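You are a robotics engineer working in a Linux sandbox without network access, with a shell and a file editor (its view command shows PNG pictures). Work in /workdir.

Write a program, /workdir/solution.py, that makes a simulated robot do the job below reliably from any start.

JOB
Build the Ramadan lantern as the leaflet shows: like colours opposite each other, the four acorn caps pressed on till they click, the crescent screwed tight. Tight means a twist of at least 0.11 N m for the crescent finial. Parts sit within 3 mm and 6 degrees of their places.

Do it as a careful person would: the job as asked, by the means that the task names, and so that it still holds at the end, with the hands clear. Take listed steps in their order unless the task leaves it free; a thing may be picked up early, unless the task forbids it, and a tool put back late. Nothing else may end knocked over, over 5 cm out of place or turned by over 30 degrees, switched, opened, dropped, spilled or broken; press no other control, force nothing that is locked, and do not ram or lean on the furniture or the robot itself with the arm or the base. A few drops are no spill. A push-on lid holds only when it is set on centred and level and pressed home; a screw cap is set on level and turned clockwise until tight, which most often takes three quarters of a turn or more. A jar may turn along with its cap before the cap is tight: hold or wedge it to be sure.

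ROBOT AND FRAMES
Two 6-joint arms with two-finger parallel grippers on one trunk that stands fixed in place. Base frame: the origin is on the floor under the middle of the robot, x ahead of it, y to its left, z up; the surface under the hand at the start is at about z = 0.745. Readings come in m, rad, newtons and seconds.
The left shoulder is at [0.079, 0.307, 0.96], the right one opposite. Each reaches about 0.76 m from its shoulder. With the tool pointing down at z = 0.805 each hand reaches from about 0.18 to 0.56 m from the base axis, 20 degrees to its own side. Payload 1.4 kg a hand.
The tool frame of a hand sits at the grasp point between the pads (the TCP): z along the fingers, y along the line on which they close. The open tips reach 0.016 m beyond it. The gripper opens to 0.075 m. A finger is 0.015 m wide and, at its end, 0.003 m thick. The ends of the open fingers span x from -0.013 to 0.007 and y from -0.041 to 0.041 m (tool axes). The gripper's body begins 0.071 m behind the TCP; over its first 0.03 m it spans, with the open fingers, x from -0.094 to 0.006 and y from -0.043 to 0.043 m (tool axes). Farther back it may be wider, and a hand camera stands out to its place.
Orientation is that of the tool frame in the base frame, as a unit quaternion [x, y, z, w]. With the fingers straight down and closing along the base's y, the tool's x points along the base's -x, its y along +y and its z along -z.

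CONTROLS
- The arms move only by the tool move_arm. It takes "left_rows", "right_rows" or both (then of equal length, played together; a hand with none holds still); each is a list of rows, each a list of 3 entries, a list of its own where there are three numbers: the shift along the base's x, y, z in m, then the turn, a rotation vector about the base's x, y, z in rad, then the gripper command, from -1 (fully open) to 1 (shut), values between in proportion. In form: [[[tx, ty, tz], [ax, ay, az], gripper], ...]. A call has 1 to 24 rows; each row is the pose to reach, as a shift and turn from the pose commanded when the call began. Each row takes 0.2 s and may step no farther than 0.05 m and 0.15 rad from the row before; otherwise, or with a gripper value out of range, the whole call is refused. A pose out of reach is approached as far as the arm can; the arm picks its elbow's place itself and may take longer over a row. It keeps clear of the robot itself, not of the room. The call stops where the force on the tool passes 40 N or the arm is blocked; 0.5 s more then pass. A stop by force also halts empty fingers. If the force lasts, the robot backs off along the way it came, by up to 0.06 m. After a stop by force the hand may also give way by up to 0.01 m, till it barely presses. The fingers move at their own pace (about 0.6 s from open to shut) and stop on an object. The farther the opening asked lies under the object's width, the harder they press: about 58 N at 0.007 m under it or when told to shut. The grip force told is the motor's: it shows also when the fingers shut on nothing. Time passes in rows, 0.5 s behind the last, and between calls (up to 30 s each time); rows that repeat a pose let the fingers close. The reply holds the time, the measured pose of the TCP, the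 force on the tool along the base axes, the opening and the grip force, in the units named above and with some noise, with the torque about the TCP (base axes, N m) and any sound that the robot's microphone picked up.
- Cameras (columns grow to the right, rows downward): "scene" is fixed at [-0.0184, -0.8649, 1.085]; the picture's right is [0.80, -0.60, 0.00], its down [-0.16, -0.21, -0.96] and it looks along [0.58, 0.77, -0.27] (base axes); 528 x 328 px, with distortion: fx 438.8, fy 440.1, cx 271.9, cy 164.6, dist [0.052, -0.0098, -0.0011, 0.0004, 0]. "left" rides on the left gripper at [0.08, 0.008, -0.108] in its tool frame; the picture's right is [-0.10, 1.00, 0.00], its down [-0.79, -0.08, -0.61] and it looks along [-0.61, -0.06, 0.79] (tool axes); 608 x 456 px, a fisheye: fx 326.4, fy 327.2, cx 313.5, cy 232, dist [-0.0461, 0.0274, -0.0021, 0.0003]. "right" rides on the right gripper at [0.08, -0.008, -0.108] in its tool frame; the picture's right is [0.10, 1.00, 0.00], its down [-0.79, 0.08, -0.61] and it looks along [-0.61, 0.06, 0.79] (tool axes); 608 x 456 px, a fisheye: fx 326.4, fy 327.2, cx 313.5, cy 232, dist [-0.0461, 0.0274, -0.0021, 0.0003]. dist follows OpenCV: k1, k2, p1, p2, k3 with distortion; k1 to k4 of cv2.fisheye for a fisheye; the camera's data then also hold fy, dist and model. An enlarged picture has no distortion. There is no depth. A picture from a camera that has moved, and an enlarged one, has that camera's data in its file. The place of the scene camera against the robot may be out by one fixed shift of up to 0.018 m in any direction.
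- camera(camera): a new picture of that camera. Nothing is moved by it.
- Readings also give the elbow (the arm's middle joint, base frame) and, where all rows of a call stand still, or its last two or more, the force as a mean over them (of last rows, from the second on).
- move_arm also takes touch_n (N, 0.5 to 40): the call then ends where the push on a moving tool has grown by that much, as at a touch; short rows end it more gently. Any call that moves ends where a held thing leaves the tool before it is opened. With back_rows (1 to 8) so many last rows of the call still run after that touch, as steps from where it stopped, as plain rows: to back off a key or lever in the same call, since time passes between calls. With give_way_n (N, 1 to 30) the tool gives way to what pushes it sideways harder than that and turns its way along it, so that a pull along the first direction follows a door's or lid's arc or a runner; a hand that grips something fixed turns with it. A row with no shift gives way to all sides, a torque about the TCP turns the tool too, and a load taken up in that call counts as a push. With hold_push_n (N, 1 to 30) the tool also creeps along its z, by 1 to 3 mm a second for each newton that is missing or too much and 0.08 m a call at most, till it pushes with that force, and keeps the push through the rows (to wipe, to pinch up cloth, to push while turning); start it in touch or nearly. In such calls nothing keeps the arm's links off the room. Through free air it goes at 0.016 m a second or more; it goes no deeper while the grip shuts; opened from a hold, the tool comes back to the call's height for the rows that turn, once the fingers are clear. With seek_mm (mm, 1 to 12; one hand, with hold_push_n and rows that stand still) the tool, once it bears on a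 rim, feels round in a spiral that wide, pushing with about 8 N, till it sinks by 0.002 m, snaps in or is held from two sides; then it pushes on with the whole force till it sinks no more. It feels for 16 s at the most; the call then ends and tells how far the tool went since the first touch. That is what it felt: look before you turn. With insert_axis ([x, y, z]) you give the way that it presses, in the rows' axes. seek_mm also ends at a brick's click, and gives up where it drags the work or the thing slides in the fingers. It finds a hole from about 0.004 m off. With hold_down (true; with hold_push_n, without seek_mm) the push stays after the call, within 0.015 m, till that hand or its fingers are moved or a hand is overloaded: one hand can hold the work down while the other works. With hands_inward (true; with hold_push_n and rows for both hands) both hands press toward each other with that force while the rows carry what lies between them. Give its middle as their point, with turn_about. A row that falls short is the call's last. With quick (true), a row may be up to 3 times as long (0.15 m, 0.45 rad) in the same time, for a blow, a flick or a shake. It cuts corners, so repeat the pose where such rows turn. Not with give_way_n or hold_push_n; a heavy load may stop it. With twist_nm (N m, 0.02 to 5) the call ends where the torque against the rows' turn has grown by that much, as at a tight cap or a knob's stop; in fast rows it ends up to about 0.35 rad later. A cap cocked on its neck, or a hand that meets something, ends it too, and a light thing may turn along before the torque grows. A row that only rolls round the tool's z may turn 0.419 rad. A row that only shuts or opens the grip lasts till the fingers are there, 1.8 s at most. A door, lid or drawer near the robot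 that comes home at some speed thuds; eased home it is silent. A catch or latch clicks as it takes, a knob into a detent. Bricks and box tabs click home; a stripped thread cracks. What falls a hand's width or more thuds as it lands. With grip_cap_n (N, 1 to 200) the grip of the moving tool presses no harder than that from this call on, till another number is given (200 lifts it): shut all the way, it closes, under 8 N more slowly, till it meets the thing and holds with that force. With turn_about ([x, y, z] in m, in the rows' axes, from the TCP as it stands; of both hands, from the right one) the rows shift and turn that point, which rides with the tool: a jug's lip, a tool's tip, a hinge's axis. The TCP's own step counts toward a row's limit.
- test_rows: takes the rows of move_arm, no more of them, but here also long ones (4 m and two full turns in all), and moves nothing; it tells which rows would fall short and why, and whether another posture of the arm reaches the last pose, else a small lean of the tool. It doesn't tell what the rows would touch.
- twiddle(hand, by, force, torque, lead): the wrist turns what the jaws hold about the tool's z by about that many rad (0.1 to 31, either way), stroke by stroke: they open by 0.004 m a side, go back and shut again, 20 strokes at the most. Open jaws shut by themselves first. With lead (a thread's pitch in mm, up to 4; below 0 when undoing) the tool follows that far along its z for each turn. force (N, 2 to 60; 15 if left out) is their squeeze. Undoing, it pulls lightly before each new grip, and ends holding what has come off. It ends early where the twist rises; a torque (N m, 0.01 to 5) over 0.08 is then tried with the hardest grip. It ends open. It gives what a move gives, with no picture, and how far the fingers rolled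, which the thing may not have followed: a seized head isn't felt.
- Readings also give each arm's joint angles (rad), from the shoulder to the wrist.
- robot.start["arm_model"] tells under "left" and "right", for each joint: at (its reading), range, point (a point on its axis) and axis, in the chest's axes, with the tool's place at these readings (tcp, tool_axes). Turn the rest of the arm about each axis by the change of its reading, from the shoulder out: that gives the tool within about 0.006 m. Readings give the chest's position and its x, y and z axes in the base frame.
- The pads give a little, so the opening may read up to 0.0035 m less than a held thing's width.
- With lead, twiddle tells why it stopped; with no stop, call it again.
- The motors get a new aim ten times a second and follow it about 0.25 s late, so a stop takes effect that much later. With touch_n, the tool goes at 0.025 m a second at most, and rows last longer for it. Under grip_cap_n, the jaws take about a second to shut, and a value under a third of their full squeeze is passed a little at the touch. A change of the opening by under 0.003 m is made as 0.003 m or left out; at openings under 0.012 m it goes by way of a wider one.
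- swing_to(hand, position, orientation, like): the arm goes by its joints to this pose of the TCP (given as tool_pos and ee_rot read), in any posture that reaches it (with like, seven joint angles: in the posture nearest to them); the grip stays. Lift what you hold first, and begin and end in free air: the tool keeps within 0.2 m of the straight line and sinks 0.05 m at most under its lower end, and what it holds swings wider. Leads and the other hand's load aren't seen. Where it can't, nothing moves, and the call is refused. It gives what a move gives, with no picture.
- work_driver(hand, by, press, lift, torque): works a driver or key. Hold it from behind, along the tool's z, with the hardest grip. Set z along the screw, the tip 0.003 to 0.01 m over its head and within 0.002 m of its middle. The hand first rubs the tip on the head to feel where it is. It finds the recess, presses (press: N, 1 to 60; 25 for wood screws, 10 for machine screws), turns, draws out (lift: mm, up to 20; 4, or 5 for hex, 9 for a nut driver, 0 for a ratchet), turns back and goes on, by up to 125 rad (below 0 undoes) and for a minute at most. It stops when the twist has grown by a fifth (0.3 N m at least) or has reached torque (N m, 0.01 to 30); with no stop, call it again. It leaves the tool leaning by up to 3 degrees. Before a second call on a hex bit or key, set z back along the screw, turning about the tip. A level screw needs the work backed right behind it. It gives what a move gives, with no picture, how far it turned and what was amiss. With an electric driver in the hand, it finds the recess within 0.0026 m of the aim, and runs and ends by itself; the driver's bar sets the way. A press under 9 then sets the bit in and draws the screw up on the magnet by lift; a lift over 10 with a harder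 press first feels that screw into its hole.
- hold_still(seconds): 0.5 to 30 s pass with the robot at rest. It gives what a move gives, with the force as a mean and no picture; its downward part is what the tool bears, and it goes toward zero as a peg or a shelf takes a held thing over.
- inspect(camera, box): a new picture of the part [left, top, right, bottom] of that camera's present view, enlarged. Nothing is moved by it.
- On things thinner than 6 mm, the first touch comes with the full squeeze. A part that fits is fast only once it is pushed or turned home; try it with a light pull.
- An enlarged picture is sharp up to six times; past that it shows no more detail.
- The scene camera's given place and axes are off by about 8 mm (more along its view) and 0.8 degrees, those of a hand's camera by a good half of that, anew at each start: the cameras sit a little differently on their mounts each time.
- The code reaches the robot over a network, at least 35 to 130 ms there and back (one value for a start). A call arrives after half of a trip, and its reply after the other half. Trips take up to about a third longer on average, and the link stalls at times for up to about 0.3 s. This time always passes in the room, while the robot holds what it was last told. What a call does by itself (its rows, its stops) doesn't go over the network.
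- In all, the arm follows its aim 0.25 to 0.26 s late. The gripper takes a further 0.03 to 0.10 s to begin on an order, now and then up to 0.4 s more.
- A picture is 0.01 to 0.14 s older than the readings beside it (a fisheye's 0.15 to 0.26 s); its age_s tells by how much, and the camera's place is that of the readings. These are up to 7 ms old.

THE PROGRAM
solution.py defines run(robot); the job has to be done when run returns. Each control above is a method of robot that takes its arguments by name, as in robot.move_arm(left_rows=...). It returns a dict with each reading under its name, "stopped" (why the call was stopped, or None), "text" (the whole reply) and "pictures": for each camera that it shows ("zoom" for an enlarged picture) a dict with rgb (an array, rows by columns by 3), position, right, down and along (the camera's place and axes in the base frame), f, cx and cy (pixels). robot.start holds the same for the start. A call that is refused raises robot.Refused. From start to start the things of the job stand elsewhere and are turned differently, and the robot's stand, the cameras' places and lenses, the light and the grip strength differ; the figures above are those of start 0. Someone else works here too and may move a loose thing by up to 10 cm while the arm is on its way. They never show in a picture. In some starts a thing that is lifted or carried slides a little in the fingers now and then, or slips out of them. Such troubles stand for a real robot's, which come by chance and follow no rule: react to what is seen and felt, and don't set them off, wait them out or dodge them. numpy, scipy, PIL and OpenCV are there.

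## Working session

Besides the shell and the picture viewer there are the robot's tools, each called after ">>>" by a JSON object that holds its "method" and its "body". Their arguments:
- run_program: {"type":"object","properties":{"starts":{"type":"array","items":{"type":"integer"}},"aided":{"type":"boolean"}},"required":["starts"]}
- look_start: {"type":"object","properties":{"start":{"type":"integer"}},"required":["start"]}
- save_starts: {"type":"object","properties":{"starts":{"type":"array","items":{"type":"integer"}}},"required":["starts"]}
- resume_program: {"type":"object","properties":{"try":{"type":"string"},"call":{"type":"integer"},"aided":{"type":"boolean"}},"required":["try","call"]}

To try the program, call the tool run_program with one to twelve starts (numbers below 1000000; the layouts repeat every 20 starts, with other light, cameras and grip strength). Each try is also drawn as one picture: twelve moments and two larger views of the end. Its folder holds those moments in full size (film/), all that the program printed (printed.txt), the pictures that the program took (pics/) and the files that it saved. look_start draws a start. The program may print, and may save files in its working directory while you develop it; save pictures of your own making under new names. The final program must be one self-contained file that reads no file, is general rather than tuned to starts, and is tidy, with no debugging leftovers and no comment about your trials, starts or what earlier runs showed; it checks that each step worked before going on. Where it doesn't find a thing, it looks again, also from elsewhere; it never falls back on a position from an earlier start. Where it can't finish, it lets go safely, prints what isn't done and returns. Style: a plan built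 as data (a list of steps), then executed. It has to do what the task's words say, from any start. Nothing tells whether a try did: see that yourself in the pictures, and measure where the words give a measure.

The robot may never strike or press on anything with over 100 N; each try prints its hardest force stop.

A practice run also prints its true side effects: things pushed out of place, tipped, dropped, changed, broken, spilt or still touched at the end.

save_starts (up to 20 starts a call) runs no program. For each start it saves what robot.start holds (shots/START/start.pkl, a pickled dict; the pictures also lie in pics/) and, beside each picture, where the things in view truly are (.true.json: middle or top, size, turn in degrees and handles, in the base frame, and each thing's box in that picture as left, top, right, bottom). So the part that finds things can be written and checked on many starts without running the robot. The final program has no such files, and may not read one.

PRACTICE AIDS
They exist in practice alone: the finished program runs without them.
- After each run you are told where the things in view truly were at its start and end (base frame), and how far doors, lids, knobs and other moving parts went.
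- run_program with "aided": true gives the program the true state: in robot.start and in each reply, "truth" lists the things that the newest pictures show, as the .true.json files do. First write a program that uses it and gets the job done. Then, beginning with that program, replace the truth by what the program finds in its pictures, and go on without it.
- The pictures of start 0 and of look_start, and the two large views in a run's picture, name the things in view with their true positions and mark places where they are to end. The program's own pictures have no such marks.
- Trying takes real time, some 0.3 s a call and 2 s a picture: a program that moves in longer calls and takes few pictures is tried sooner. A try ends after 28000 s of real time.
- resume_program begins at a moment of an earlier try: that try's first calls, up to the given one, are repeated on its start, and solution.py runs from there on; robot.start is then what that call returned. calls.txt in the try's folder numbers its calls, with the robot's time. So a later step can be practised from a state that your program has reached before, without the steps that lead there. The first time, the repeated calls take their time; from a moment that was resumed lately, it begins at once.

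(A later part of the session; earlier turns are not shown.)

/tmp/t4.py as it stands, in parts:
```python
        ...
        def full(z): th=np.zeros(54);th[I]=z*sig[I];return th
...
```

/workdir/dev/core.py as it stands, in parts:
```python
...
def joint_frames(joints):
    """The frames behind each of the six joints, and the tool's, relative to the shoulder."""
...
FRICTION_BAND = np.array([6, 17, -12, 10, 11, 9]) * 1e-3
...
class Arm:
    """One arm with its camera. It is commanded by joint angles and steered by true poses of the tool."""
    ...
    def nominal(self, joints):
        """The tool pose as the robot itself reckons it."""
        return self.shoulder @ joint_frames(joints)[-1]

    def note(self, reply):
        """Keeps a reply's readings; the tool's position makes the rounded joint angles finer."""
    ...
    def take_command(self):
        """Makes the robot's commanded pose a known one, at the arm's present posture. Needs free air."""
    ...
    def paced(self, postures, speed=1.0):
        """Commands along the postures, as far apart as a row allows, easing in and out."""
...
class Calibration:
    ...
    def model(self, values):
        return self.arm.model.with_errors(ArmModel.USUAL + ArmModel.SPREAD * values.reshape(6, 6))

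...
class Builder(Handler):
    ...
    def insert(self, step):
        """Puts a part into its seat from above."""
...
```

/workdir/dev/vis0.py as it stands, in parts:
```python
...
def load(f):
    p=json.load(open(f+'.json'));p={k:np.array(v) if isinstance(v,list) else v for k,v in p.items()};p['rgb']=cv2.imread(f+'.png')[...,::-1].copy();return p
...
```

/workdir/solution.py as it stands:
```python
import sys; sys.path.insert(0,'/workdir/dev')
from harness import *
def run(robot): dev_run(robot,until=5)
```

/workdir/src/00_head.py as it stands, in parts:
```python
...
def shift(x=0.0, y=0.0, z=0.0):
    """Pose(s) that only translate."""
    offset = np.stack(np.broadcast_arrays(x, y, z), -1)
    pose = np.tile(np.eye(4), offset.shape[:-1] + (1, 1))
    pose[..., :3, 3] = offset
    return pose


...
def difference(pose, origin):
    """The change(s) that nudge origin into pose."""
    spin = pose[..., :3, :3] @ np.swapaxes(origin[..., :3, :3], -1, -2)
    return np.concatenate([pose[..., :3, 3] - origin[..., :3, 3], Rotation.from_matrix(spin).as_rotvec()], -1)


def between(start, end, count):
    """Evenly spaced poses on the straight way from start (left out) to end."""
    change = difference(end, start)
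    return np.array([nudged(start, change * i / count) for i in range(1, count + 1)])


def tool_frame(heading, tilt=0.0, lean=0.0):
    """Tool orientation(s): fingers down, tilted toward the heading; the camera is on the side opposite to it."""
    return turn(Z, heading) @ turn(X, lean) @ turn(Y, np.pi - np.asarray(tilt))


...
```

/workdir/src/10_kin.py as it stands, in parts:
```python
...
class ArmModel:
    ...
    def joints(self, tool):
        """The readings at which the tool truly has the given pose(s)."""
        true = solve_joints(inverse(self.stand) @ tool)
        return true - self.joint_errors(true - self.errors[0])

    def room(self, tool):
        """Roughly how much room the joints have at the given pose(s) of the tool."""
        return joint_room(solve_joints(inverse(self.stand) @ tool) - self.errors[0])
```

```bash
cd /workdir; cat src/85_build.py src/90_plan.py dev/harness.py dev/dv.py dev/at.py build.py
```

```text
# ---------------------------------------------------------------------------- building

ATTEMPTS = 6
EASY_REACH = 0.28


@dataclass
class Step:
    """One step of the plan. A part's seat is in the lantern's frame; the heights are in millimetres over the seat."""
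    text: str
    action: object
    kind: Kind = None
    seat: np.ndarray = None
    entries: tuple = ()      # where the part has to find its way into or onto something
    clear: float = 0.0       # where it is clear of the lantern


class Builder(Handler):
    """Carries out the steps of the plan."""

    def look_over(self, step):
        self.get_bearings()

    # the base

    def work_place(self):
        """The pose nearest to both shoulders to which the base can slide on a straight line."""
        ideal = np.mean([arm.model.stand[:2, 3] for arm in self.arms], axis=0) + (EASY_REACH, 0)
        places = np.mgrid[0.25:0.6:0.01, -0.25:0.25:0.01].reshape(2, -1).T
        places = places[self.table.holds(places, 0.085)]
        obstacles = self.obstacles(self.arms[0], [BASE])
        least = min(obstacles.clearance(BASE.shape, self.lantern), 22 * MM) - 3 * MM
        for place in places[np.argsort(np.linalg.norm(places - ideal, axis=1))]:
            pose = shift(*place, TABLE_Z) @ turn(Z, yaw_of(self.lantern) - wrapped(yaw_of(self.lantern), BASE.period))
            if all(obstacles.clearance(BASE.shape, each) > least for each in between(self.lantern, pose, 8)[::-1]):
                return pose
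        return self.lantern

    def slide_base(self, step):
        """Draws the base by one of its rods to where both hands reach all of it."""
        for _ in range(4):
            goal = self.work_place()
            change = difference(goal, self.lantern)
            if np.linalg.norm(change[:2]) < 16 * MM and abs(change[5]) < 15 * DEG:
                return
            self.drag(goal)

    def drag(self, goal):
        options = []
        moves = between(self.lantern, goal, 3) @ inverse(self.lantern)
        for pose in BASE.alike(self.lantern):
            takes = self.holds(BASE, pose[None], lifts(0.08))
            cost, take, _ = best_pair(takes, self.holds(BASE, pose[None], np.concatenate([moves, lifts(0.08) @ moves[-1]]), [BASE], takes))
            ahead = unit(apply(pose, np.array([1.0, 1.0, 0.0])) - pose[:3, 3]) @ unit(goal[:3, 3] - pose[:3, 3])
            options.append((cost - 1.5 * ahead, take))
        take = min(options, key=lambda option: option[0])[1]
        if take is None:
            raise Trouble("no rod of the base can be got at")
        arm, tool = take.arm, inverse(self.lantern) @ take.tool
        self.go(arm, shift(z=0.08) @ take.tool, take.grip.opening)
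        start = self.sight_lantern(arm)[0]
        self.reach_down(arm, start @ tool, 0.062)
        self.shut(arm, take.grip, BASE)
        way = between(self.lantern, goal, 4 + 4 * int(np.linalg.norm(difference(goal, self.lantern) * [1, 1, 0, 0, 0, 0.1]) / 0.028))
        way = np.concatenate([way, [goal] * 4]) @ inverse(self.lantern) @ start @ tool
        for stretch in np.split(way, len(way) // 4):
            arm.shake_through(stretch)
            arm.bias = (arm.bias + 0.5 * (arm.joints - arm.command - arm.bias)).clip(-0.25, 0.25)
        arm.relax()
        arm.set_gap(24 * MM)
        self.lantern = levelled(arm.tool @ inverse(tool), TABLE_Z)
        self.withdraw(arm)
        self.lantern = levelled(self.examine(arm, BASE, self.lantern, self.bodies(without=[BASE])).pose, TABLE_Z)

    # the parts

    def line_up(self, step, moves, seats):
        """Fetches the part and brings it just over its first entry. Returns the tool's pose with the part seated."""
        poses = self.lantern @ seats
        if not self.held:
            self.fetch(step.kind, poses, moves)
        arm, before = self.active, self.lantern
        seat = inverse(before) @ self.bring(arm, poses, moves, step.clear * MM)
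        for within in (1.2, 0.6):
            tool = self.sight_lantern(arm)[0] @ seat @ inverse(self.held.pose)
            if arm.aim[2, 3] - tool[2, 3] > (step.entries[0] + 40) * MM:
                arm.settle(shift(z=(step.clear - 12) * MM) @ tool, 2 * MM)
            arm.settle(shift(z=step.entries[0] * MM + HOVER) @ tool, within * MM)
            if within > 1:
                self.check_hold(arm)
        return tool

    def insert(self, step):
        """Puts a part into its seat from above."""
        tool = self.line_up(step, lifts(step.clear * MM), step.kind.alike(step.seat))
        arm = self.active
        for entry in step.entries:
            if arm.aim[2, 3] - tool[2, 3] > (entry + 8) * MM:
                arm.glide(shift(z=(entry + 2) * MM) @ tool, 5 * MM, 2)
            self.feel_down(arm, tool, max(entry - 7, 0) * MM, 4 * MM)
        if step.entries[-1] > 7:
            arm.glide(shift(z=2 * MM) @ tool, 5 * MM, 0)
            self.feel_down(arm, tool, 0, 4 * MM)
        self.loose.append(Thing(step.kind, arm.tool @ self.held.pose))
        self.release(arm)
        self.check_seat(arm, step, self.loose[-1])

    def check_seat(self, arm, step, thing):
        """Makes sure that a part which has been let go sits in its seat."""
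        lantern, picture = self.sight_lantern(arm)
        seat = min(lantern @ step.kind.alike(step.seat), key=lambda pose: np.abs(pose - thing.pose).sum())
        fit = fit_shape(picture, step.kind.shape, seat, spread(0.7, 2, 0.7, 1), self.bodies(without=[thing]), step.kind.colour)
        thing.pose = fit.pose
        if fit.quality < GOOD_FIT or np.linalg.norm(difference(fit.pose, seat)[:3]) > 2.5 * MM:
            raise Lost(f"the {step.kind.name} does not sit in its place")
        self.loose.remove(thing)
        self.built.append(Thing(step.kind, step.seat))
# ---------------------------------------------------------------------------- the plan

def seat(x, y, z, yaw=0):
    return shift(x * MM, y * MM, z * MM) @ turn(Z, yaw * DEG)


CORNERS = square(ROD_OFFSET)
SIDES = ((RED_PANE, ROD_OFFSET, 0, 90), (RED_PANE, -ROD_OFFSET, 0, 90), (GREEN_PANE, 0, -ROD_OFFSET, 0), (GREEN_PANE, 0, ROD_OFFSET, 0))

PLAN = [
    Step("look over the table", Builder.look_over),
    Step("draw the base within reach", Builder.slide_base),
    Step("set the candle holder into the base", Builder.insert, HOLDER, seat(0, 0, 13), (4,), 128),
    Step("stand the candle in the holder", Builder.insert, CANDLE, seat(0, 0, 16), (15,), 125),
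    *[Step(f"slide pillar {number} over its rod", Builder.insert, PILLAR, seat(x, y, 13), (106, 4), 128)
      for number, (x, y) in enumerate(CORNERS, 1)],
    *[Step(f"slide a {kind.name} into the grooves", Builder.insert, kind, seat(x, y, 17, yaw), (91,), 122)
      for kind, x, y, yaw in SIDES],
    Step("lay the top plate over the rods", Builder.insert, TOP, seat(0, 0, 108), (11,), 36),
]
"""dev harness: logs, overlays, state pickles for resume"""
import sys; sys.path.insert(0,'/workdir/dev')
from dv import *
import core, os, traceback
LOG=None;NOW=[0.0];CALLS=[]
def log(*a):
    global LOG
    if LOG is None: LOG=open('log.txt','a')
    print('%6.1f'%NOW[0],*a,file=LOG,flush=True)
class Rec:
    def __init__(s,r): s._r=r;s.start=r.start;s.Refused=r.Refused;NOW[0]=r.start.get('t',0)
    def __getattr__(s,n):
        f=getattr(s._r,n)
        def g(**k):
            try: r=f(**k)
            except s.Refused as e: log('REFUSED',n,e);raise
            NOW[0]=r.get('t',NOW[0])
            std=('stopped','text','t','pictures','arm_model','truth','chest position','chest axes')
            ex={a:b for a,b in r.items() if a not in std and not a.startswith(('left_','right_')) and 'joints allow' not in a}
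            if r.get('stopped') or ex: log('  !',n,r.get('stopped'),ex)
            return r
        return g
def mmdeg(d): return np.round(np.r_[d[:3]*1e3,np.degrees(d[3:])],1).tolist()
NF=[0];FITS=[]
_fit=core.fit_shape
def name_of(shape):
    for k in (BASE,)+LARGEST_FIRST:
        if k.shape is shape or (len(k.shape.creases)==len(shape.creases) and len(k.shape.blocks)==len(shape.blocks)): return k.name.split()[-1]
    return 'lantern'
def fit_logged(picture,shape,guess,root,others=(),colour=None,tries=3):
    f=_fit(picture,shape,guess,root,others,colour,tries);who=sys._getframe(1).f_code.co_name
    if who=='<listcomp>': who=sys._getframe(2).f_code.co_name
    if who=='calibrate': return f
    key=id(picture),who,name_of(shape)
    if who=='examine' and FITS and FITS[-1][0]==key:
        if f.merit()<=FITS[-1][1]: return f
    else: NF[0]+=1
    FITS.append((key,f.merit(),picture))
    del FITS[:-1]
    d=difference(f.pose,guess)
    if who=='check_hold': T=inverse(picture.tool);d=difference(T@f.pose,T@guess)
    if who!='examine' or f.quality>.5: log('   fit%03d'%NF[0],who,name_of(shape),'q%.2f n%d s%.1f'%(f.quality,f.count,f.surprise),mmdeg(d))
    os.makedirs('fits',exist_ok=True)
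    cv2.imwrite('fits/%03d.jpg'%NF[0],label(draw(picture,[(shape,f.pose)],others=others),'%d %s %s %.2f'%(NF[0],who,name_of(shape),f.quality))[...,::-1])
    return f
core.fit_shape=fit_logged
_play=Arm.play
def play(s,commands,**o):
    r=_play(s,commands,**o);R=s.reply
    CALLS.append((NOW[0],s.name,s.command,s.joints,s.bias,R[s.name+'_ft_force'],R[s.name+'_moment'],s.width))
    who=[sys._getframe(i).f_code.co_name for i in (1,2,3)]
    if 'travel' not in who:
        w=[x for x in who if x not in('shake_through','glide')][0]
        log('     %-11s n%-2d off'%(w,len(commands)),mmdeg(difference(s.tool,s.aim)),'z %.1f'%(s.tool[2,3]*1e3-745),'F',R[s.name+'_ft_force'],'w %.1f'%(s.width*1e3))
    return r
Arm.play=play
def wrap(cls,name,fmt):
    f=getattr(cls,name)
    def g(s,*a,**k):
        log(' >',name,fmt(s,*a,**k));return f(s,*a,**k)
    setattr(cls,name,g)
def tl(T): return 'tilt %.0f head %.0f'%(np.degrees(np.arctan2(-T[2,0],-T[2,2])),np.degrees(np.arctan2(-T[0,1],T[1,1])))
wrap(Handler,'pick',lambda s,th,fit,take:f'{th.kind.name} {take.arm.name} at {th.middle} {tl(take.tool)} cost {take.cost:.2f}')
wrap(Handler,'put_down',lambda s,arm,p:f'{p[:3,3]}')
wrap(Builder,'drag',lambda s,g:f'{s.lantern[:2,3]} {np.degrees(yaw_of(s.lantern)):.0f} -> {g[:2,3]} {np.degrees(yaw_of(g)):.0f}')
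_ts=Bench.take_stock
def ts(s,survey):
    _ts(s,survey);log(' stock',s.lantern[:2,3],[(t.kind.name.split()[-1],*np.round(t.middle[:2]*1e3).astype(int).tolist())+(('lying',) if t.pose[2,2]<.9 and t.kind not in (CAP,CRESCENT) else ()) for t in s.loose])
Bench.take_stock=ts
KINDS={k.name:k for k in (BASE,LEAFLET)+LARGEST_FIRST}
class P(pickle.Pickler):
    def persistent_id(s,o):
        if isinstance(o,Rec): return ('robot',)
        if isinstance(o,Kind): return ('kind',o.name)
        if isinstance(o,Shape):
            for n,k in KINDS.items():
                if k.shape is o: return ('shape',n)
def load_state(f,robot):
    class U(pickle.Unpickler):
        def persistent_load(s,p): return robot if p[0]=='robot' else KINDS[p[1]] if p[0]=='kind' else KINDS[p[1]].shape
    b=U(open(f,'rb')).load()
    fresh=Builder.__new__(Builder)
    return b
def dev_run(robot,resume=None,until=99,strict=True,hook=None):
    robot=Rec(robot);first=0
    if resume:
        b=load_state('/workdir/runs/'+resume,robot);first=int(resume[-6:-4])
        for a in b.arms: a.note(robot.start)
    else: b=Builder(robot)
    if hook: hook(b)
    try:
        for i,step in list(enumerate(PLAN))[first:until]:
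            P(open('state%02d.pkl'%i,'wb')).dump(b);log('STEP',i,step.text);t0=time.process_time()
            if strict: step.action(b,step)
            else: b.carry_out(step)
        i+=1;P(open('state%02d.pkl'%i,'wb')).dump(b);log('STEP',i,'end');print('done')
    except Trouble as e:
        log('TROUBLE',e);print('step',i,step.text,':',e)
    finally: pickle.dump(CALLS,open('calls.pkl','wb'))
    return b
"""dev helpers"""
import sys; sys.path.insert(0,'/workdir/dev')
from core import *
import core, pickle, json, time, glob
np.set_printoptions(precision=3,suppress=True,linewidth=170)
def bright(rgb,g=0.7): return (255*(rgb/255.)**g).astype(np.uint8)
def draw(pic,items,k=1,others=(),crop=None,size=400):
    """items: [(shape,pose)] ; crop=True -> crop round first item"""
    allp=[pic.edges(s,p,others)[1] for s,p in items]
    im=bright(pic.rgb);o=np.zeros(2)
    if crop and len(allp[0]):
        lo,hi=allp[0].min(0),allp[0].max(0);h=int((hi-lo).max()/2*1.15+6);c=((lo+hi)/2).astype(int)
        im=cv2.getRectSubPix(im,(2*h+1,2*h+1),(float(c[0]),float(c[1])));o=c-h;k=size/(2*h+1)
    im=cv2.resize(im,None,fx=k,fy=k,interpolation=cv2.INTER_CUBIC)
    for j,uv in enumerate(allp):
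        for p in uv: cv2.circle(im,tuple(np.rint(((p-o+.5)*k-.5)*16).astype(int).tolist()),10,[(0,255,255),(255,0,255),(0,255,0)][j%3],-1,cv2.LINE_AA,4)
    return im
def label(im,t):
    im=np.ascontiguousarray(im);cv2.putText(im,t,(3,14),cv2.FONT_HERSHEY_SIMPLEX,0.45,(255,255,0),1,cv2.LINE_AA);return im
def sheet(ims,cols=3,scale=1,out='/tmp/m.png'):
    ims=[cv2.resize(i,None,fx=scale,fy=scale,interpolation=cv2.INTER_AREA) for i in ims]
    h=max(i.shape[0] for i in ims);w=max(i.shape[1] for i in ims);W=np.zeros((h*((len(ims)+cols-1)//cols),w*cols,3),np.uint8)
    for j,i in enumerate(ims): W[j//cols*h:j//cols*h+i.shape[0],j%cols*w:j%cols*w+i.shape[1]]=i
    cv2.imwrite(out,W[...,::-1])
def true_things(s):
    out={}
    for c in ('scene','left','right'):
        for t in json.load(open(f'/workdir/shots/{s%20}/pics/000_{c}.true.json'))['things']: out[(t['name'],tuple(t['centre']))]=t
    return list(out.values())
def true_pose(t): return shift(t['centre'][0],t['centre'][1],t['foot_top_z'][0])@turn(Z,t['yaw']*DEG)
class FakeRobot:
    def __init__(s,n): s.start=pickle.load(open(f'/workdir/shots/{n}/start.pkl','rb'))
class _R: pass
def load_survey(f,calibrated=True):
    L=pickle.load(open(f,'rb'));r=_R();r.start=L['start'];arms={h:Arm(r,h) for h in ('right','left')}
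    if calibrated:
        for h,a in arms.items():
            c=Calibration(a,L['base'])
            for e in L['cal']:
                if e[0]==h:
                    p=Picture(e[1],a.model,e[2],e[3],e[4]);c.sightings.append((e[2],e[3],e[5],np.linalg.cholesky(np.linalg.inv(4*e[6].covariance+VIEW_NOISE)).T));last=p,Fit(p.camera@e[5],1,None,e[6].covariance)
            c.sightings.pop();c.add(*last)
    return L,arms,[Picture(e[1],arms[e[0]].model,e[2],e[3],e[4]) for e in L['survey']]
import inspect as _insp
from scipy.spatial import cKDTree
def dims_of(make): return {k:v.default for k,v in _insp.signature(make).parameters.items()}
def refine(make,groups,free,d=None,noise=spread(.3,.3,.1,.1),root=spread(2,2,2,2),iters=4,prior=1.0,search=(0.5,0,0),verbose=True):
    """groups: list of [pose,[pictures],(others)] one physical placement each. Shared dims; per-view pose noise."""
    d=d or dims_of(make);n=len(free)
    for it in range(iters):
        sh=make(**d);P=[make(**{**d,k:d[k]+0.003}) for k in free];A=np.eye(n)/prior**2;b=np.zeros(n);keep=[]
        for g in groups:
            Ag=np.zeros((n+6,n+6));bg=np.zeros(n+6);Ag[n:,n:]=np.linalg.inv(root@root.T);fits=[]
            for p in g[1]:
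                oth=g[2] if len(g)>2 else ()
                f=fit_shape(p,sh,g[0],root if it==0 else 2*noise,oth,(1,.25,0) if it==0 else search);fits.append(f)
                if f.quality<0.25: continue
                M=f.pose;pts,uv,nr,_=p.edges(sh,M,oth);pl,w=edge_peaks(p.contrasts(uv,nr,7));v=w*np.exp(-.5*(pl/1.8)**2);s=v.sum(1);r=(v*pl).sum(1)/(s+1e-9);w=s/(s+.15)/4
                J6=p.slopes(pts,nr,M[:3,3]);Mi=inverse(M);eye=apply(Mi,p.camera[:3,3]);loc=apply(Mi,pts);Jd=[]
                E1=sh.edges(eye);E1=E1[cKDTree(E1[:,:3]).query(loc)[1]];sc=[1,1,1,.01,.01,.01]
                for s2 in P:
                    E2=s2.edges(eye);dP=E2[cKDTree(E2[:,:6]*sc).query(E1[:,:6]*sc)[1],:3]-loc;dP[np.linalg.norm(dP,axis=1)>1e-4]=0
                    Jd.append((J6[:,:3]*(dP@M[:3,:3].T)).sum(1)/0.003)
                Jf=np.c_[np.array(Jd).T.reshape(len(r),n),J6];r=r+J6@difference(M,g[0]);Jn=J6@noise
                Ann=(Jn.T*w)@Jn+np.eye(6);Anf=(Jn.T*w)@Jf
                Ag+=(Jf.T*w)@Jf-Anf.T@np.linalg.solve(Ann,Anf);bg+=Jf.T@(w*r)-Anf.T@np.linalg.solve(Ann,Jn.T@(w*r))
            K=np.linalg.solve(Ag[n:,n:],Ag[n:,:n]);k0=np.linalg.solve(Ag[n:,n:],bg[n:]);A+=Ag[:n,:n]-Ag[:n,n:]@K;b+=bg[:n]-Ag[:n,n:]@k0;keep.append((K,k0,fits))
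        x=np.linalg.solve(A,b) if n else np.zeros(0);d={**d,**{k:round(float(d[k]+e),2) for k,e in zip(free,x)}}
        for g,(K,k0,_) in zip(groups,keep): g[0]=nudged(g[0],k0-K@x)
    if verbose: print({k:d[k] for k in free},'q',[np.round([f.quality for f in k[2]],2).tolist() for k in keep][:3])
    return d,[k[2] for k in keep]
def ortho(pics,z=TABLE_Z,box=(.15,.95,-.7,.7),cell=.002):
    gx,gy=np.meshgrid(np.arange(box[1],box[0],-cell),np.arange(box[3],box[2],-cell),indexing='ij');P=np.stack([gx,gy,0*gx+z],-1);out=[]
    for p in pics:
        uv=p.project(P).astype(np.float32);im=cv2.remap(p.rgb,uv,None,cv2.INTER_LINEAR).astype(np.float32)
        Li=inverse(p.tool);h=p.gripper.hides(apply(Li,P[::4,::4].reshape(-1,3)),apply(Li,p.camera[:3,3])).reshape(P[::4,::4].shape[:2])
        h=cv2.resize(cv2.dilate(h.astype(np.uint8),np.ones((3,3))),gx.shape[::-1])>0
        im[h|~p.contains(uv)|(np.linalg.norm(P-p.camera[:3,3],axis=2)>.6)]=np.nan;out.append(im)
    import warnings
    with warnings.catch_warnings():
        warnings.simplefilter('ignore');return np.nan_to_num(np.nanmedian(out,0)).astype(np.uint8)
"""at.py RUN STEP -> call number to resume at"""
import sys,re
run,step=sys.argv[1],sys.argv[2]
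t=[float(l.split()[0]) for l in open(f'/workdir/runs/{run}/log.txt') if re.search(rf'STEP {int(step)} ',l)][0]
L=[l.split() for l in open(f'/workdir/runs/{run}/calls.txt')]
c=[l for l in L if l and l[0].isdigit() and l[3] not in('inspect','camera') and abs(float(l[1])-t)<.06]
print(c[-1])
import glob,sys
text='\n\n'.join(open(f).read().rstrip('\n')+'\n' for f in sorted(glob.glob('/workdir/src/*.py')))
open('/workdir/dev/core.py','w').write(text)
if sys.argv[1:]==['final']: open('/workdir/solution.py','w').write(text)
```

```bash
cd /workdir; ls runs/017_start0 runs/017_start11 | head -60; cut -c1-170 runs/017_start11/log.txt | grep -v "!" | head -70
```

```text
runs/017_start0:
calls.pkl
calls.txt
film
film.png
fits
log.txt
pics
printed.txt
solution.py
state00.pkl
state01.pkl
state02.pkl

runs/017_start11:
calls.pkl
calls.txt
film
film.png
fits
log.txt
pics
printed.txt
solution.py
state00.pkl
state01.pkl
   0.0 STEP 0 look over the table
  34.6  stock [0.481 0.121] [('plate', 550, -86), ('dome', 621, -245), ('pane', 437, 491), ('pane', 423, 453), ('pane', 559, 491), ('pane', 433, 389), ('pillar', 391, 297
 119.2  stock [0.481 0.121] [('plate', 554, -70), ('dome', 619, -243), ('pane', 387, 483), ('pane', 513, 407), ('pane', 391, 393), ('pane', 507, 513), ('pillar', 557, 315
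 119.2 STEP 1 draw the base within reach
 119.2  > drag [0.481 0.121] 27 -> [0.34 0.07] 0
 136.2    fit001 sight_lantern base q0.71 n985 s1.2 [0.7, 0.9, 0.1, 0.3, -0.2, 0.5]
 139.6      settle      n12 off [1.0, 1.1, 2.2, -0.1, -0.2, 0.4] z 141.2 F [1.0, -0.6, 0.3] w 18.0
 142.2      settle      n10 off [0.5, 0.7, 0.2, -0.1, -0.1, 0.2] z 139.2 F [1.0, -0.3, 1.1] w 18.0
 144.8      settle      n10 off [0.7, 1.8, -1.7, 0.1, 0.2, 0.4] z 137.3 F [1.0, -0.4, -0.2] w 18.0
 147.3      settle      n10 off [-0.9, -0.1, -2.3, 0.1, 0.1, -0.2] z 136.7 F [0.7, -0.7, -0.3] w 18.0
 152.6      reach_down  n23 off [1.8, 1.2, 3.8, -0.1, -0.3, 0.1] z 80.8 F [3.9, -2.2, -0.3] w 18.0
 152.6 TROUBLE something is in the fingers' way
```

View /workdir/start0/pics/000_scene.png

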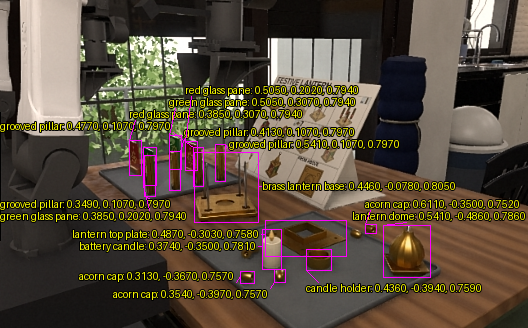

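```bash
cd /workdir; cut -c1-200 runs/017_start0/log.txt | grep -v "  !" | head -90
```

```text
   0.0 STEP 0 look over the table
  35.0  stock [ 0.44  -0.086] [('plate', 484, -316), ('dome', 533, -511), ('pane', 513, 225), ('pane', 517, 307), ('pane', 391, 205), ('pillar', 425, 101), ('pillar', 359, 101), ('pillar', 357, 117), 
 122.1  stock [ 0.44  -0.086] [('plate', 464, -310), ('dome', 509, -501), ('pane', 525, 189), ('pane', 755, 455), ('pane', 399, 199), ('pane', 527, 295), ('pillar', 485, 97), ('pillar', 549, 91), ('pi
 122.1 STEP 1 draw the base within reach
 122.1  > drag [ 0.44  -0.086] 63 -> [ 0.35 -0.03] 90
 135.4    fit001 sight_lantern base q0.70 n1038 s0.4 [-0.3, 0.5, 0.3, -0.1, 0.0, 0.0]
 138.9      settle      n12 off [-0.8, 0.2, -0.8, -0.1, -0.0, 0.1] z 138.4 F [-0.4, -1.1, -1.1] w 17.5
 141.5      settle      n10 off [0.4, 0.7, 0.5, 0.1, -0.1, -0.1] z 139.7 F [-1.6, -1.0, 0.1] w 17.5
 144.2      settle      n10 off [-1.5, 0.4, -0.9, -0.2, 0.2, 0.4] z 138.3 F [-6.3, -4.3, -2.2] w 17.5
 146.8      settle      n10 off [0.9, -1.1, -0.6, 0.0, 0.0, -0.1] z 138.6 F [-1.4, -0.6, 0.6] w 17.5
 151.9      reach_down  n23 off [1.6, 0.6, 3.1, 0.2, -0.6, 0.0] z 80.3 F [3.6, 2.0, 1.3] w 17.5
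 153.1      set_gap     n2  off [0.4, 0.4, 2.6, 0.1, -0.3, 0.1] z 79.8 F [-0.1, 0.1, 0.7] w 4.7
 154.7      drag        n5  off [15.5, -2.3, 2.8, 0.7, -1.8, -2.6] z 80.0 F [8.6, 1.1, 2.0] w 5.1
 156.3      drag        n5  off [11.5, 0.7, 2.2, 0.5, -2.0, -0.8] z 79.4 F [5.7, 2.0, 0.8] w 5.1
 157.9      drag        n5  off [7.5, -2.1, 1.2, -0.5, -1.7, -0.6] z 78.4 F [4.4, 0.0, 5.3] w 4.7
 159.5      drag        n5  off [21.7, -8.6, 1.9, -0.6, -3.6, -2.4] z 79.1 F [9.6, 0.5, 2.3] w 4.7
 161.1      drag        n5  off [25.8, -10.9, 1.6, -2.3, -5.7, -1.5] z 78.8 F [10.8, -1.9, 2.1] w 4.7
 162.7      drag        n5  off [23.8, -10.2, 1.8, -2.4, -5.2, -1.3] z 79.0 F [12.3, -1.4, 4.0] w 4.7
 164.9      relax       n8  off [5.4, -2.8, -0.0, -0.3, -0.9, -1.0] z 78.4 F [2.3, 0.0, 0.4] w 4.7
 165.9      set_gap     n1  off [4.6, -2.5, -0.5, -0.3, -0.8, -0.9] z 78.0 F [0.2, -1.4, 0.5] w 23.8
 169.3      withdraw    n14 off [0.0, -1.7, -3.7, -0.1, 0.3, -0.0] z 153.3 F [0.4, 0.7, -0.8] w 23.8
 170.9    fit002 examine base q0.77 n1054 s5.0 [10.1, 22.7, 1.2, 0.2, -0.1, -3.7]
 170.9  > drag [ 0.392 -0.025] 114 -> [0.35 0.02] 90
 180.8    fit003 sight_lantern base q0.71 n993 s0.6 [-0.8, -0.5, -0.4, 0.1, 0.1, -0.1]
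 184.3      settle      n12 off [0.5, -0.1, 0.5, -0.2, -0.1, 0.3] z 139.2 F [1.5, -2.0, 0.2] w 17.9
 189.5      reach_down  n23 off [0.9, 0.3, 1.8, -0.1, -0.1, 0.2] z 78.5 F [0.7, -1.0, 0.3] w 17.9
 190.7      set_gap     n2  off [0.3, -0.1, 1.8, -0.1, -0.1, 0.1] z 78.5 F [0.8, -0.6, 1.1] w 4.7
 192.3      drag        n5  off [7.6, -19.8, 2.0, -4.2, -1.1, -0.4] z 78.7 F [2.5, -5.0, 0.7] w 5.1
 193.9      drag        n5  off [13.5, -34.4, 3.2, -7.6, -2.6, -1.5] z 79.9 F [5.6, -7.8, 0.3] w 4.7
 195.5      drag        n5  off [5.4, -22.3, 2.4, -4.4, -1.7, -1.7] z 79.1 F [2.5, -7.3, 1.6] w 4.7
 197.1      drag        n5  off [5.2, -21.7, 2.4, -4.6, -1.7, -1.9] z 79.2 F [2.2, -6.8, -0.4] w 4.7
 199.3      relax       n8  off [2.4, -3.6, 0.5, -0.7, -0.4, -0.9] z 79.7 F [-1.8, -0.1, -1.1] w 4.7
 200.3      set_gap     n1  off [1.1, -2.2, 0.5, -0.4, -0.2, -0.7] z 79.7 F [1.4, -3.4, 0.1] w 23.8
 203.7      withdraw    n14 off [-1.8, 0.3, -4.2, 0.6, 0.2, 0.0] z 152.8 F [-1.1, 1.8, -2.4] w 23.8
 205.6    fit004 examine base q0.72 n1074 s0.9 [3.2, 0.3, 1.3, 0.0, -0.2, 4.8]
 205.6  > drag [ 0.36  -0.008] 92 -> [0.35 0.02] 90
 210.5    fit005 sight_lantern base q0.72 n992 s0.8 [-1.6, -0.7, -0.4, 0.1, 0.0, -0.0]
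 214.0      settle      n12 off [0.6, 0.8, -1.3, 0.0, 0.0, 0.4] z 137.4 F [-0.9, 2.1, -0.8] w 17.5
 216.6      settle      n10 off [-0.2, 1.5, -1.1, 0.1, 0.4, 0.2] z 137.6 F [-0.4, -1.5, 0.0] w 17.5
 219.2      settle      n10 off [-0.7, 0.5, -0.2, 0.1, -0.1, 0.1] z 138.5 F [-1.6, 3.1, -1.0] w 17.5
 221.8      settle      n10 off [0.4, -0.4, 0.5, 0.0, -0.3, 0.1] z 139.2 F [1.0, -2.0, -0.7] w 17.5
 227.0      reach_down  n23 off [0.3, -1.7, 0.8, -0.3, -0.2, -0.1] z 77.4 F [-0.1, 1.0, -1.2] w 17.5
 228.2      set_gap     n2  off [-0.7, -0.3, 0.8, -0.1, 0.1, 0.1] z 77.4 F [-0.4, -0.8, 0.2] w 4.7
 229.8      drag        n5  off [1.8, -14.7, 0.6, -2.3, -0.7, -1.7] z 77.3 F [2.4, -6.1, 1.2] w 5.1
 231.3      drag        n5  off [4.1, -25.8, 1.2, -5.2, -0.8, -1.4] z 77.9 F [2.9, -7.5, 0.2] w 5.1
 232.9      drag        n5  off [4.0, -23.9, 1.6, -5.3, -0.4, -1.4] z 78.3 F [4.2, -7.8, 0.0] w 4.7
 234.7      relax       n6  off [0.3, -3.9, 0.1, -0.6, -0.3, -0.7] z 78.7 F [1.7, -1.3, 0.5] w 4.7
 235.7      set_gap     n1  off [0.0, -4.9, -0.3, -0.7, -0.3, -1.0] z 78.3 F [-0.6, 1.3, 0.7] w 23.8
 239.1      withdraw    n14 off [-0.7, 0.5, -3.2, 0.1, 0.1, 0.1] z 153.7 F [-3.8, 5.1, -2.5] w 23.8
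 240.9    fit006 examine base q0.74 n1030 s1.9 [5.5, 7.6, 0.9, 0.1, -0.0, 4.5]
 240.9  > drag [ 0.359 -0.008] 92 -> [0.35 0.02] 90
 246.3    fit007 sight_lantern base q0.71 n991 s1.0 [-1.0, -1.1, 0.1, 0.2, -0.1, -0.1]
 249.8      settle      n12 off [1.4, 0.9, 1.4, -0.2, -0.1, 0.4] z 140.5 F [1.1, -0.6, -0.2] w 17.9
 252.4      settle      n10 off [0.5, 1.5, -1.4, 0.2, 0.1, 0.4] z 137.7 F [-3.5, 3.7, -0.9] w 17.9
 255.0      settle      n10 off [0.4, 1.9, -1.5, 0.4, 0.2, 0.2] z 137.6 F [-2.2, 2.0, -0.7] w 17.9
 257.6      settle      n10 off [-0.8, -1.0, -0.9, 0.1, 0.1, -0.2] z 138.1 F [-0.2, 1.6, 0.7] w 17.9
 262.8      reach_down  n23 off [1.0, 0.0, 1.9, -0.2, -0.2, 0.0] z 79.0 F [-0.6, 1.5, 0.5] w 17.9
 264.0      set_gap     n2  off [0.7, 0.9, 2.0, -0.1, -0.0, 0.1] z 79.1 F [-0.2, 0.3, -0.1] w 4.7
 265.6      drag        n5  off [2.7, -14.1, 1.8, -2.2, -0.8, -1.9] z 78.9 F [2.9, -7.0, 1.5] w 5.1
 267.1      drag        n5  off [4.4, -24.7, 2.8, -5.2, -1.1, -1.5] z 79.9 F [3.5, -5.8, 0.1] w 5.1
 268.7      drag        n5  off [4.6, -23.5, 3.0, -5.2, -0.7, -1.3] z 80.1 F [3.7, -8.9, -0.3] w 5.1
 270.5      relax       n6  off [0.4, -4.0, -0.1, -0.6, -0.3, -0.9] z 80.1 F [-2.2, 1.3, 0.4] w 5.1
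 271.5      set_gap     n1  off [1.2, -3.9, 0.2, -0.7, -0.3, -0.7] z 80.4 F [0.3, 0.3, 0.5] w 23.8
 274.7      withdraw    n13 off [-0.2, 1.8, -4.8, 0.6, 0.4, 0.3] z 152.2 F [-1.2, 1.2, -1.3] w 23.8
 276.9    fit008 examine base q0.73 n1038 s1.6 [3.6, 5.6, 2.3, 0.0, -0.1, 4.2]
 276.9 STEP 2 set the candle holder into the base
 287.3    fit009 examine holder q0.87 n159 s0.6 [0.7, -1.9, 0.8, -0.4, -0.2, -0.0]
 287.3  > pick candle holder right at [ 0.41  -0.401  0.76 ] tilt 20 head -44 cost 0.55
 290.8    fit010 pick holder q0.87 n158 s1.1 [0.4, -0.5, 0.6, -0.4, -0.3, 0.5]
 294.3      settle      n13 off [-0.1, -0.1, -0.6, -0.1, -0.1, -0.0] z 45.0 F [1.1, -0.4, 0.8] w 52.6
 297.1      reach_down  n11 off [-0.7, -0.4, 0.4, 0.2, 0.1, -0.1] z 30.0 F [-0.8, -0.4, 0.3] w 52.6
 298.8      set_gap     n2  off [-0.7, -0.5, 0.7, 0.2, 0.1, -0.1] z 30.3 F [0.3, -0.2, 1.7] w 39.0
 301.2      withdraw    n9  off [-6.5, 0.5, -6.7, 0.5, 1.3, -0.1] z 66.4 F [-1.6, -0.3, -2.1] w 39.0
 301.2    fit011 check_hold holder q0.79 n147 s1.4 [0.4, -0.7, 0.3, 0.1, 0.0, -0.1]
 301.2    fit012 check_hold holder q0.79 n147 s1.0 [0.4, -0.7, 0.3, 0.2, 0.0, -0.1]
```

```bash
cd /workdir; cat > /tmp/a1.py <<'E'
import pickle,numpy as np,sys
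np.set_printoptions(precision=1,suppress=True,linewidth=170)
for r in sys.argv[1:]:
    C=pickle.load(open(f'/workdir/runs/{r}/calls.pkl','rb'))
    for t,n,c,j,b,F,M,w in C:
        if t>119: print('%.1f'%t,n[0],'q',np.round(j,2).tolist(),'j-c',(j-c)*1e3,'b',b*1e3,F)
E
python3 /tmp/a1.py 017_start11; ls runs/011* runs/012*; cat runs/012_start0/solution.py | head -70
```

```text
119.2 r q [0.7, 0.62, 1.09, 1.05, -0.2, -1.82] j-c [ 5.2 14.7 -4.1  2.   6.   7.4] b [0. 0. 0. 0. 0. 0.] [7.7, 8.7, 2.3]
133.2 r q [-0.09, -0.29, 1.98, 1.43, 0.01, -0.07] j-c [  2.4   7.7 -11.8  -0.2  -5.1  -6.7] b [0. 0. 0. 0. 0. 0.] [5.1, 0.0, 2.6]
136.2 l q [-0.26, 0.6, 1.34, 1.19, 0.05, -1.38] j-c [  3.2 -11.8  11.3   3.8   0.6   5. ] b [0. 0. 0. 0. 0. 0.] [-7.6, 3.8, -1.7]
139.6 l q [-0.26, 0.62, 1.39, 1.12, 0.05, -1.39] j-c [ 1.7 -3.8 -2.1  1.6  1.2 -2.7] b [0. 0. 0. 0. 0. 0.] [1.0, -0.6, 0.3]
142.2 l q [-0.26, 0.62, 1.39, 1.12, 0.05, -1.39] j-c [ 1.2 -1.6 -0.8 -0.2  1.2 -1.7] b [ 0.6 -1.3 -0.7  0.6  0.4 -1. ] [1.0, -0.3, 1.1]
144.8 l q [-0.26, 0.63, 1.39, 1.12, 0.04, -1.39] j-c [ 2.6  3.6 -2.5  0.5 -0.2 -3.9] b [ 0.8 -1.4 -0.8  0.3  0.7 -1.2] [1.0, -0.4, -0.2]
147.3 l q [-0.26, 0.62, 1.39, 1.12, 0.04, -1.39] j-c [ 0.   3.9  5.4 -5.2 -0.9  0.1] b [ 1.4  2.6 -1.4  0.4  0.4 -2.2] [0.7, -0.7, -0.3]
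152.6 l q [-0.26, 0.69, 1.52, 0.92, 0.05, -1.39] j-c [ 3.  -2.1 -2.8  2.4  1.3  0.9] b [ 0.9  3.1  4.  -4.1 -0.1 -1.4] [3.9, -2.2, -0.3]
runs/011_start0:
calls.txt
film
film.png
log.pkl
pics
printed.txt
solution.py

runs/012_start3:
calls.txt
film
film.png
pics
printed.txt
solution.pycat: runs/012_start0/solution.py: No such file or directory
```

```bash
cd /workdir; export OMP_NUM_THREADS=1; cat > /tmp/a2.py <<'E'
import sys; sys.path.insert(0,'/workdir/dev')
from dv import *
for r in sys.argv[1:]:
    C=pickle.load(open(f'/workdir/runs/{r}/calls.pkl','rb'))
    for arm in ('right','left'):
        T=[];E=[]
        for t,n,c,j,b,F,M,w in C:
            if n!=arm: continue
            P=joint_frames(j+np.vstack([np.zeros(6),1e-5*np.eye(6)]))[-1]
            J=difference(P[1:],P[0])/1e-5
            T.append(J@np.r_[F,M]);E.append(j-c)
        T=np.array(T);E=np.array(E)
        out=[]
        for i in range(6):
            A=np.c_[E[:,i],np.ones(len(E))];x=np.linalg.lstsq(A,T[:,i],rcond=None)[0];res=T[:,i]-A@x
            out.append('%.1f (%.2f, sd %.2f/%.2f)'%(x[0],x[1],res.std(),T[:,i].std()))
        print(r,arm,len(E),out)
E
python3 /tmp/a2.py 017_start0 017_start11; cat runs/012_start3/solution.py | head -50
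```

```text
017_start0 right 41 ['78.5 (-0.05, sd 0.41/1.09)', '-6.1 (-0.13, sd 0.82/0.82)', '131.6 (-0.01, sd 0.93/1.58)', '14.1 (-0.09, sd 0.98/1.01)', '10.3 (-0.00, sd 0.18/0.41)', '10.7 (0.03, sd 0.17/0.18)']
017_start0 left 60 ['65.3 (-0.04, sd 0.39/0.55)', '-26.0 (0.10, sd 0.61/0.65)', '92.2 (0.18, sd 0.99/1.59)', '12.3 (0.25, sd 0.94/1.06)', '10.5 (0.04, sd 0.16/0.23)', '11.3 (-0.02, sd 0.17/0.20)']
017_start11 right 21 ['31.9 (0.08, sd 0.47/0.49)', '-31.5 (-0.21, sd 0.74/0.79)', '68.1 (-0.50, sd 1.57/1.68)', '23.3 (-0.59, sd 1.35/1.36)', '11.2 (-0.03, sd 0.15/0.17)', '5.5 (-0.02, sd 0.23/0.23)']
017_start11 left 24 ['31.5 (0.14, sd 0.38/0.40)', '-40.5 (0.11, sd 0.47/0.66)', '141.9 (-0.09, sd 0.90/1.66)', '-58.2 (0.19, sd 1.08/1.17)', '2.7 (-0.00, sd 0.16/0.16)', '-0.2 (0.03, sd 0.21/0.21)']
import sys; sys.path.insert(0,'/workdir/dev')
from lib0 import *
def run(robot):
  log=[];rng=np.random.default_rng(0);out=[]
  for hand,M0 in (('right',T(tool_R(0.3,0.25),[0.42,-0.2,0.92])),('left',T(tool_R(-0.9,1.0),[0.36,0.2,0.96]))):
    a=Arm(robot,hand,log)
    r=robot.swing_to(hand=hand,position=list(M0[:3,3]),orientation=list(Rot.from_matrix(M0[:3,:3]).as_quat())); a.take(r); a.cmd=M0.copy()
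    q0=a.k.ik(M0,a.q); D=np.array([3.5,17,11,10,10,9])*1e-3
    def est():
        F,Jm=a.k.fk(a.q,True)[:2]; A=np.vstack([np.eye(6)/4e-4,Jm[:3]/1.2e-4]); return a.q+np.linalg.lstsq(A,np.r_[np.zeros(6),(a.M[:3,3]-F[:3,3])/1.2e-4],rcond=None)[0]
    def play(Q): a.play([a.k.fk(q) for q in Q])
    def dith(q,a0,a1,n,DD=D):
        sg=np.array([1,1,-1,1,1,1])
        play([q+sg*DD*am*(-1)**i for i,am in enumerate(np.linspace(a0,a1,n))]+[q])
    D2=np.array([6,17,12,10,11,9])*1e-3
    for name,fn in [('1.8-0.8',lambda q:dith(q,1.8,0.8,23)),('1.6-0.6 D2',lambda q:dith(q,1.6,0.6,23,D2)),('1.3-0.6 D2',lambda q:dith(q,1.3,0.6,23,D2)),('1.0-0.4 D2',lambda q:dith(q,1.0,0.4,23,D2)),('1.5-0.6 D2 n11',lambda q:dith(q,1.5,0.6,11,D2))]:
        E=[]
        for t in range(10):
            q=q0+rng.normal(size=6)*0.008
            fn(q); E.append(est()-q)
        E=np.array(E); Jm=a.k.fk(q0,True)[1]
        print(name,'mean',np.round(E.mean(0)*1e3,1),'sd',np.round(E.std(0)*1e3,1),'xyz sd',np.round((E@Jm[:3].T).std(0)*1e3,2))
```

```bash
cd /workdir; export OMP_NUM_THREADS=1; cat > /tmp/a2.py <<'E'
import sys; sys.path.insert(0,'/workdir/dev')
from dv import *
for r in sys.argv[1:]:
    C=pickle.load(open(f'/workdir/runs/{r}/calls.pkl','rb'))
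    A=[];B=[]
    for t,n,c,j,b,F,M,w in C:
        P=joint_frames(j+np.vstack([np.zeros(6),1e-5*np.eye(6)]))[-1]
        J=difference(P[1:],P[0])/1e-5
        A.append(np.linalg.inv(J)*(j-c));B.append(np.r_[F,M])
    A=np.array(A);B=np.array(B)
    for name,sl in (('F',slice(0,3)),('M',slice(3,6))):
        a=A[:,sl].reshape(-1,6);b=B[:,sl].ravel();x=np.linalg.lstsq(a,b,rcond=None)[0]
        print(r,name,x,(b-a@x).reshape(-1,3).std(0),b.reshape(-1,3).std(0))
E
python3 /tmp/a2.py 017_start0 017_start11
```

```text
017_start0 F [63.212 26.157 34.554 -3.144 -3.302  0.256] [2.347 2.111 1.557] [3.825 3.498 1.729]
017_start0 M [14.499 -2.82   5.237 -2.469  3.254  1.925] [0.155 0.163 0.047] [0.189 0.225 0.048]
017_start11 F [ 44.585  72.954  24.712 -21.036 -31.057   1.457] [2.672 2.455 1.71 ] [4.258 3.619 2.169]
017_start11 M [-5.273  1.467 -0.855  2.814  6.875  4.426] [0.045 0.04  0.038] [0.065 0.05  0.054]
```

```bash
cd /workdir; cat > solution.py <<'E'
import sys; sys.path.insert(0,'/workdir/dev')
from dv import *
def run(robot):
    arms=[Arm(robot,'right'),Arm(robot,'left')];rng=np.random.default_rng(int(robot.start['right_tool_pos'][0]*1e4));out=[]
    for a in arms: a.take_command()
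    def play(C):
        n=len(C[0])
        for f in range(0,n,24):
            kw={}
            for a,c in zip(arms,C):
                b=np.array(c[f:f+24]);ch=difference(a.nominal(b),a.nominal(a.command))
                kw[a.name+'_rows']=[[x[:3].tolist(),x[3:].tolist(),0.0] for x in ch];a.command=b[-1]
            r=robot.move_arm(**kw)
            for a in arms:a.note(r)
            if r['stopped'] or 'out of reach' in r['text']: print('!!',r['stopped'])
    B=FRICTION_BAND
    V={'A':(1.15,np.linspace(1.15,.5,6),0),'B':(1.15,np.linspace(1.15,.65,13),0),'C':(1.5,np.linspace(1.5,.6,8),0),'D':(1.5,np.linspace(1.5,.6,14),0),
       'E':(1.15,np.linspace(1.3,.6,8),.5),'F':(2.0,np.linspace(2,.6,14),0),'G':(0,np.linspace(1.5,.6,8),1.0)}
    for rep in range(5):
        goals=[]
        for a in arms:
            while 1:
                r,b=rng.uniform(.26,.43),a.side*rng.uniform(-.1,.3)
                T=shift(.06+r*np.cos(b),-a.side*.3+r*np.sin(b),.92)@tool_frame(b+rng.uniform(-1.2,1.2),rng.uniform(-.1,.6))
                if a.model.room(shift(z=.03)@T)>.1 and a.model.room(T)>.1: break
            goals.append(T)
        for name,(amp,rest,ff) in V.items():
            G=[shift(*rng.normal(size=3)*.002)@T for T in goals]
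            P=[a.paced([a.model.joints(shift(z=.03)@T)]) for a,T in zip(arms,G)];n=max(map(len,P))
            play([np.vstack([p]+[p[-1:]]*(n-len(p))) for p in P])
            C=[]
            for a,T in zip(arms,G):
                q=a.model.joints(np.concatenate([between(shift(z=.03)@T,T,8),[T]*(len(rest)+1)]))
                sw=np.r_[np.full(8,amp),rest,0];sw*=(-1)**np.arange(len(sw))[::-1]
                v=np.diff(q,axis=0,prepend=a.command[None])
                C.append(q+sw[:,None]*B+ff*np.tanh(v/.002)*np.abs(B))
            play(C)
            for a,T in zip(arms,G): out.append((name,a.name,rep,a.joints,a.joints-a.command,difference(a.tool,T),a.command))
    pickle.dump(out,open('out.pkl','wb'))
E
sed -i 's/^JOINT_STIFFNESS = .*/JOINT_STIFFNESS = np.array([80.0, 80.0, 80.0, 10.0, 10.0, 10.0])/' src/10_kin.py; python3 build.py
```

```text
(no output)
```

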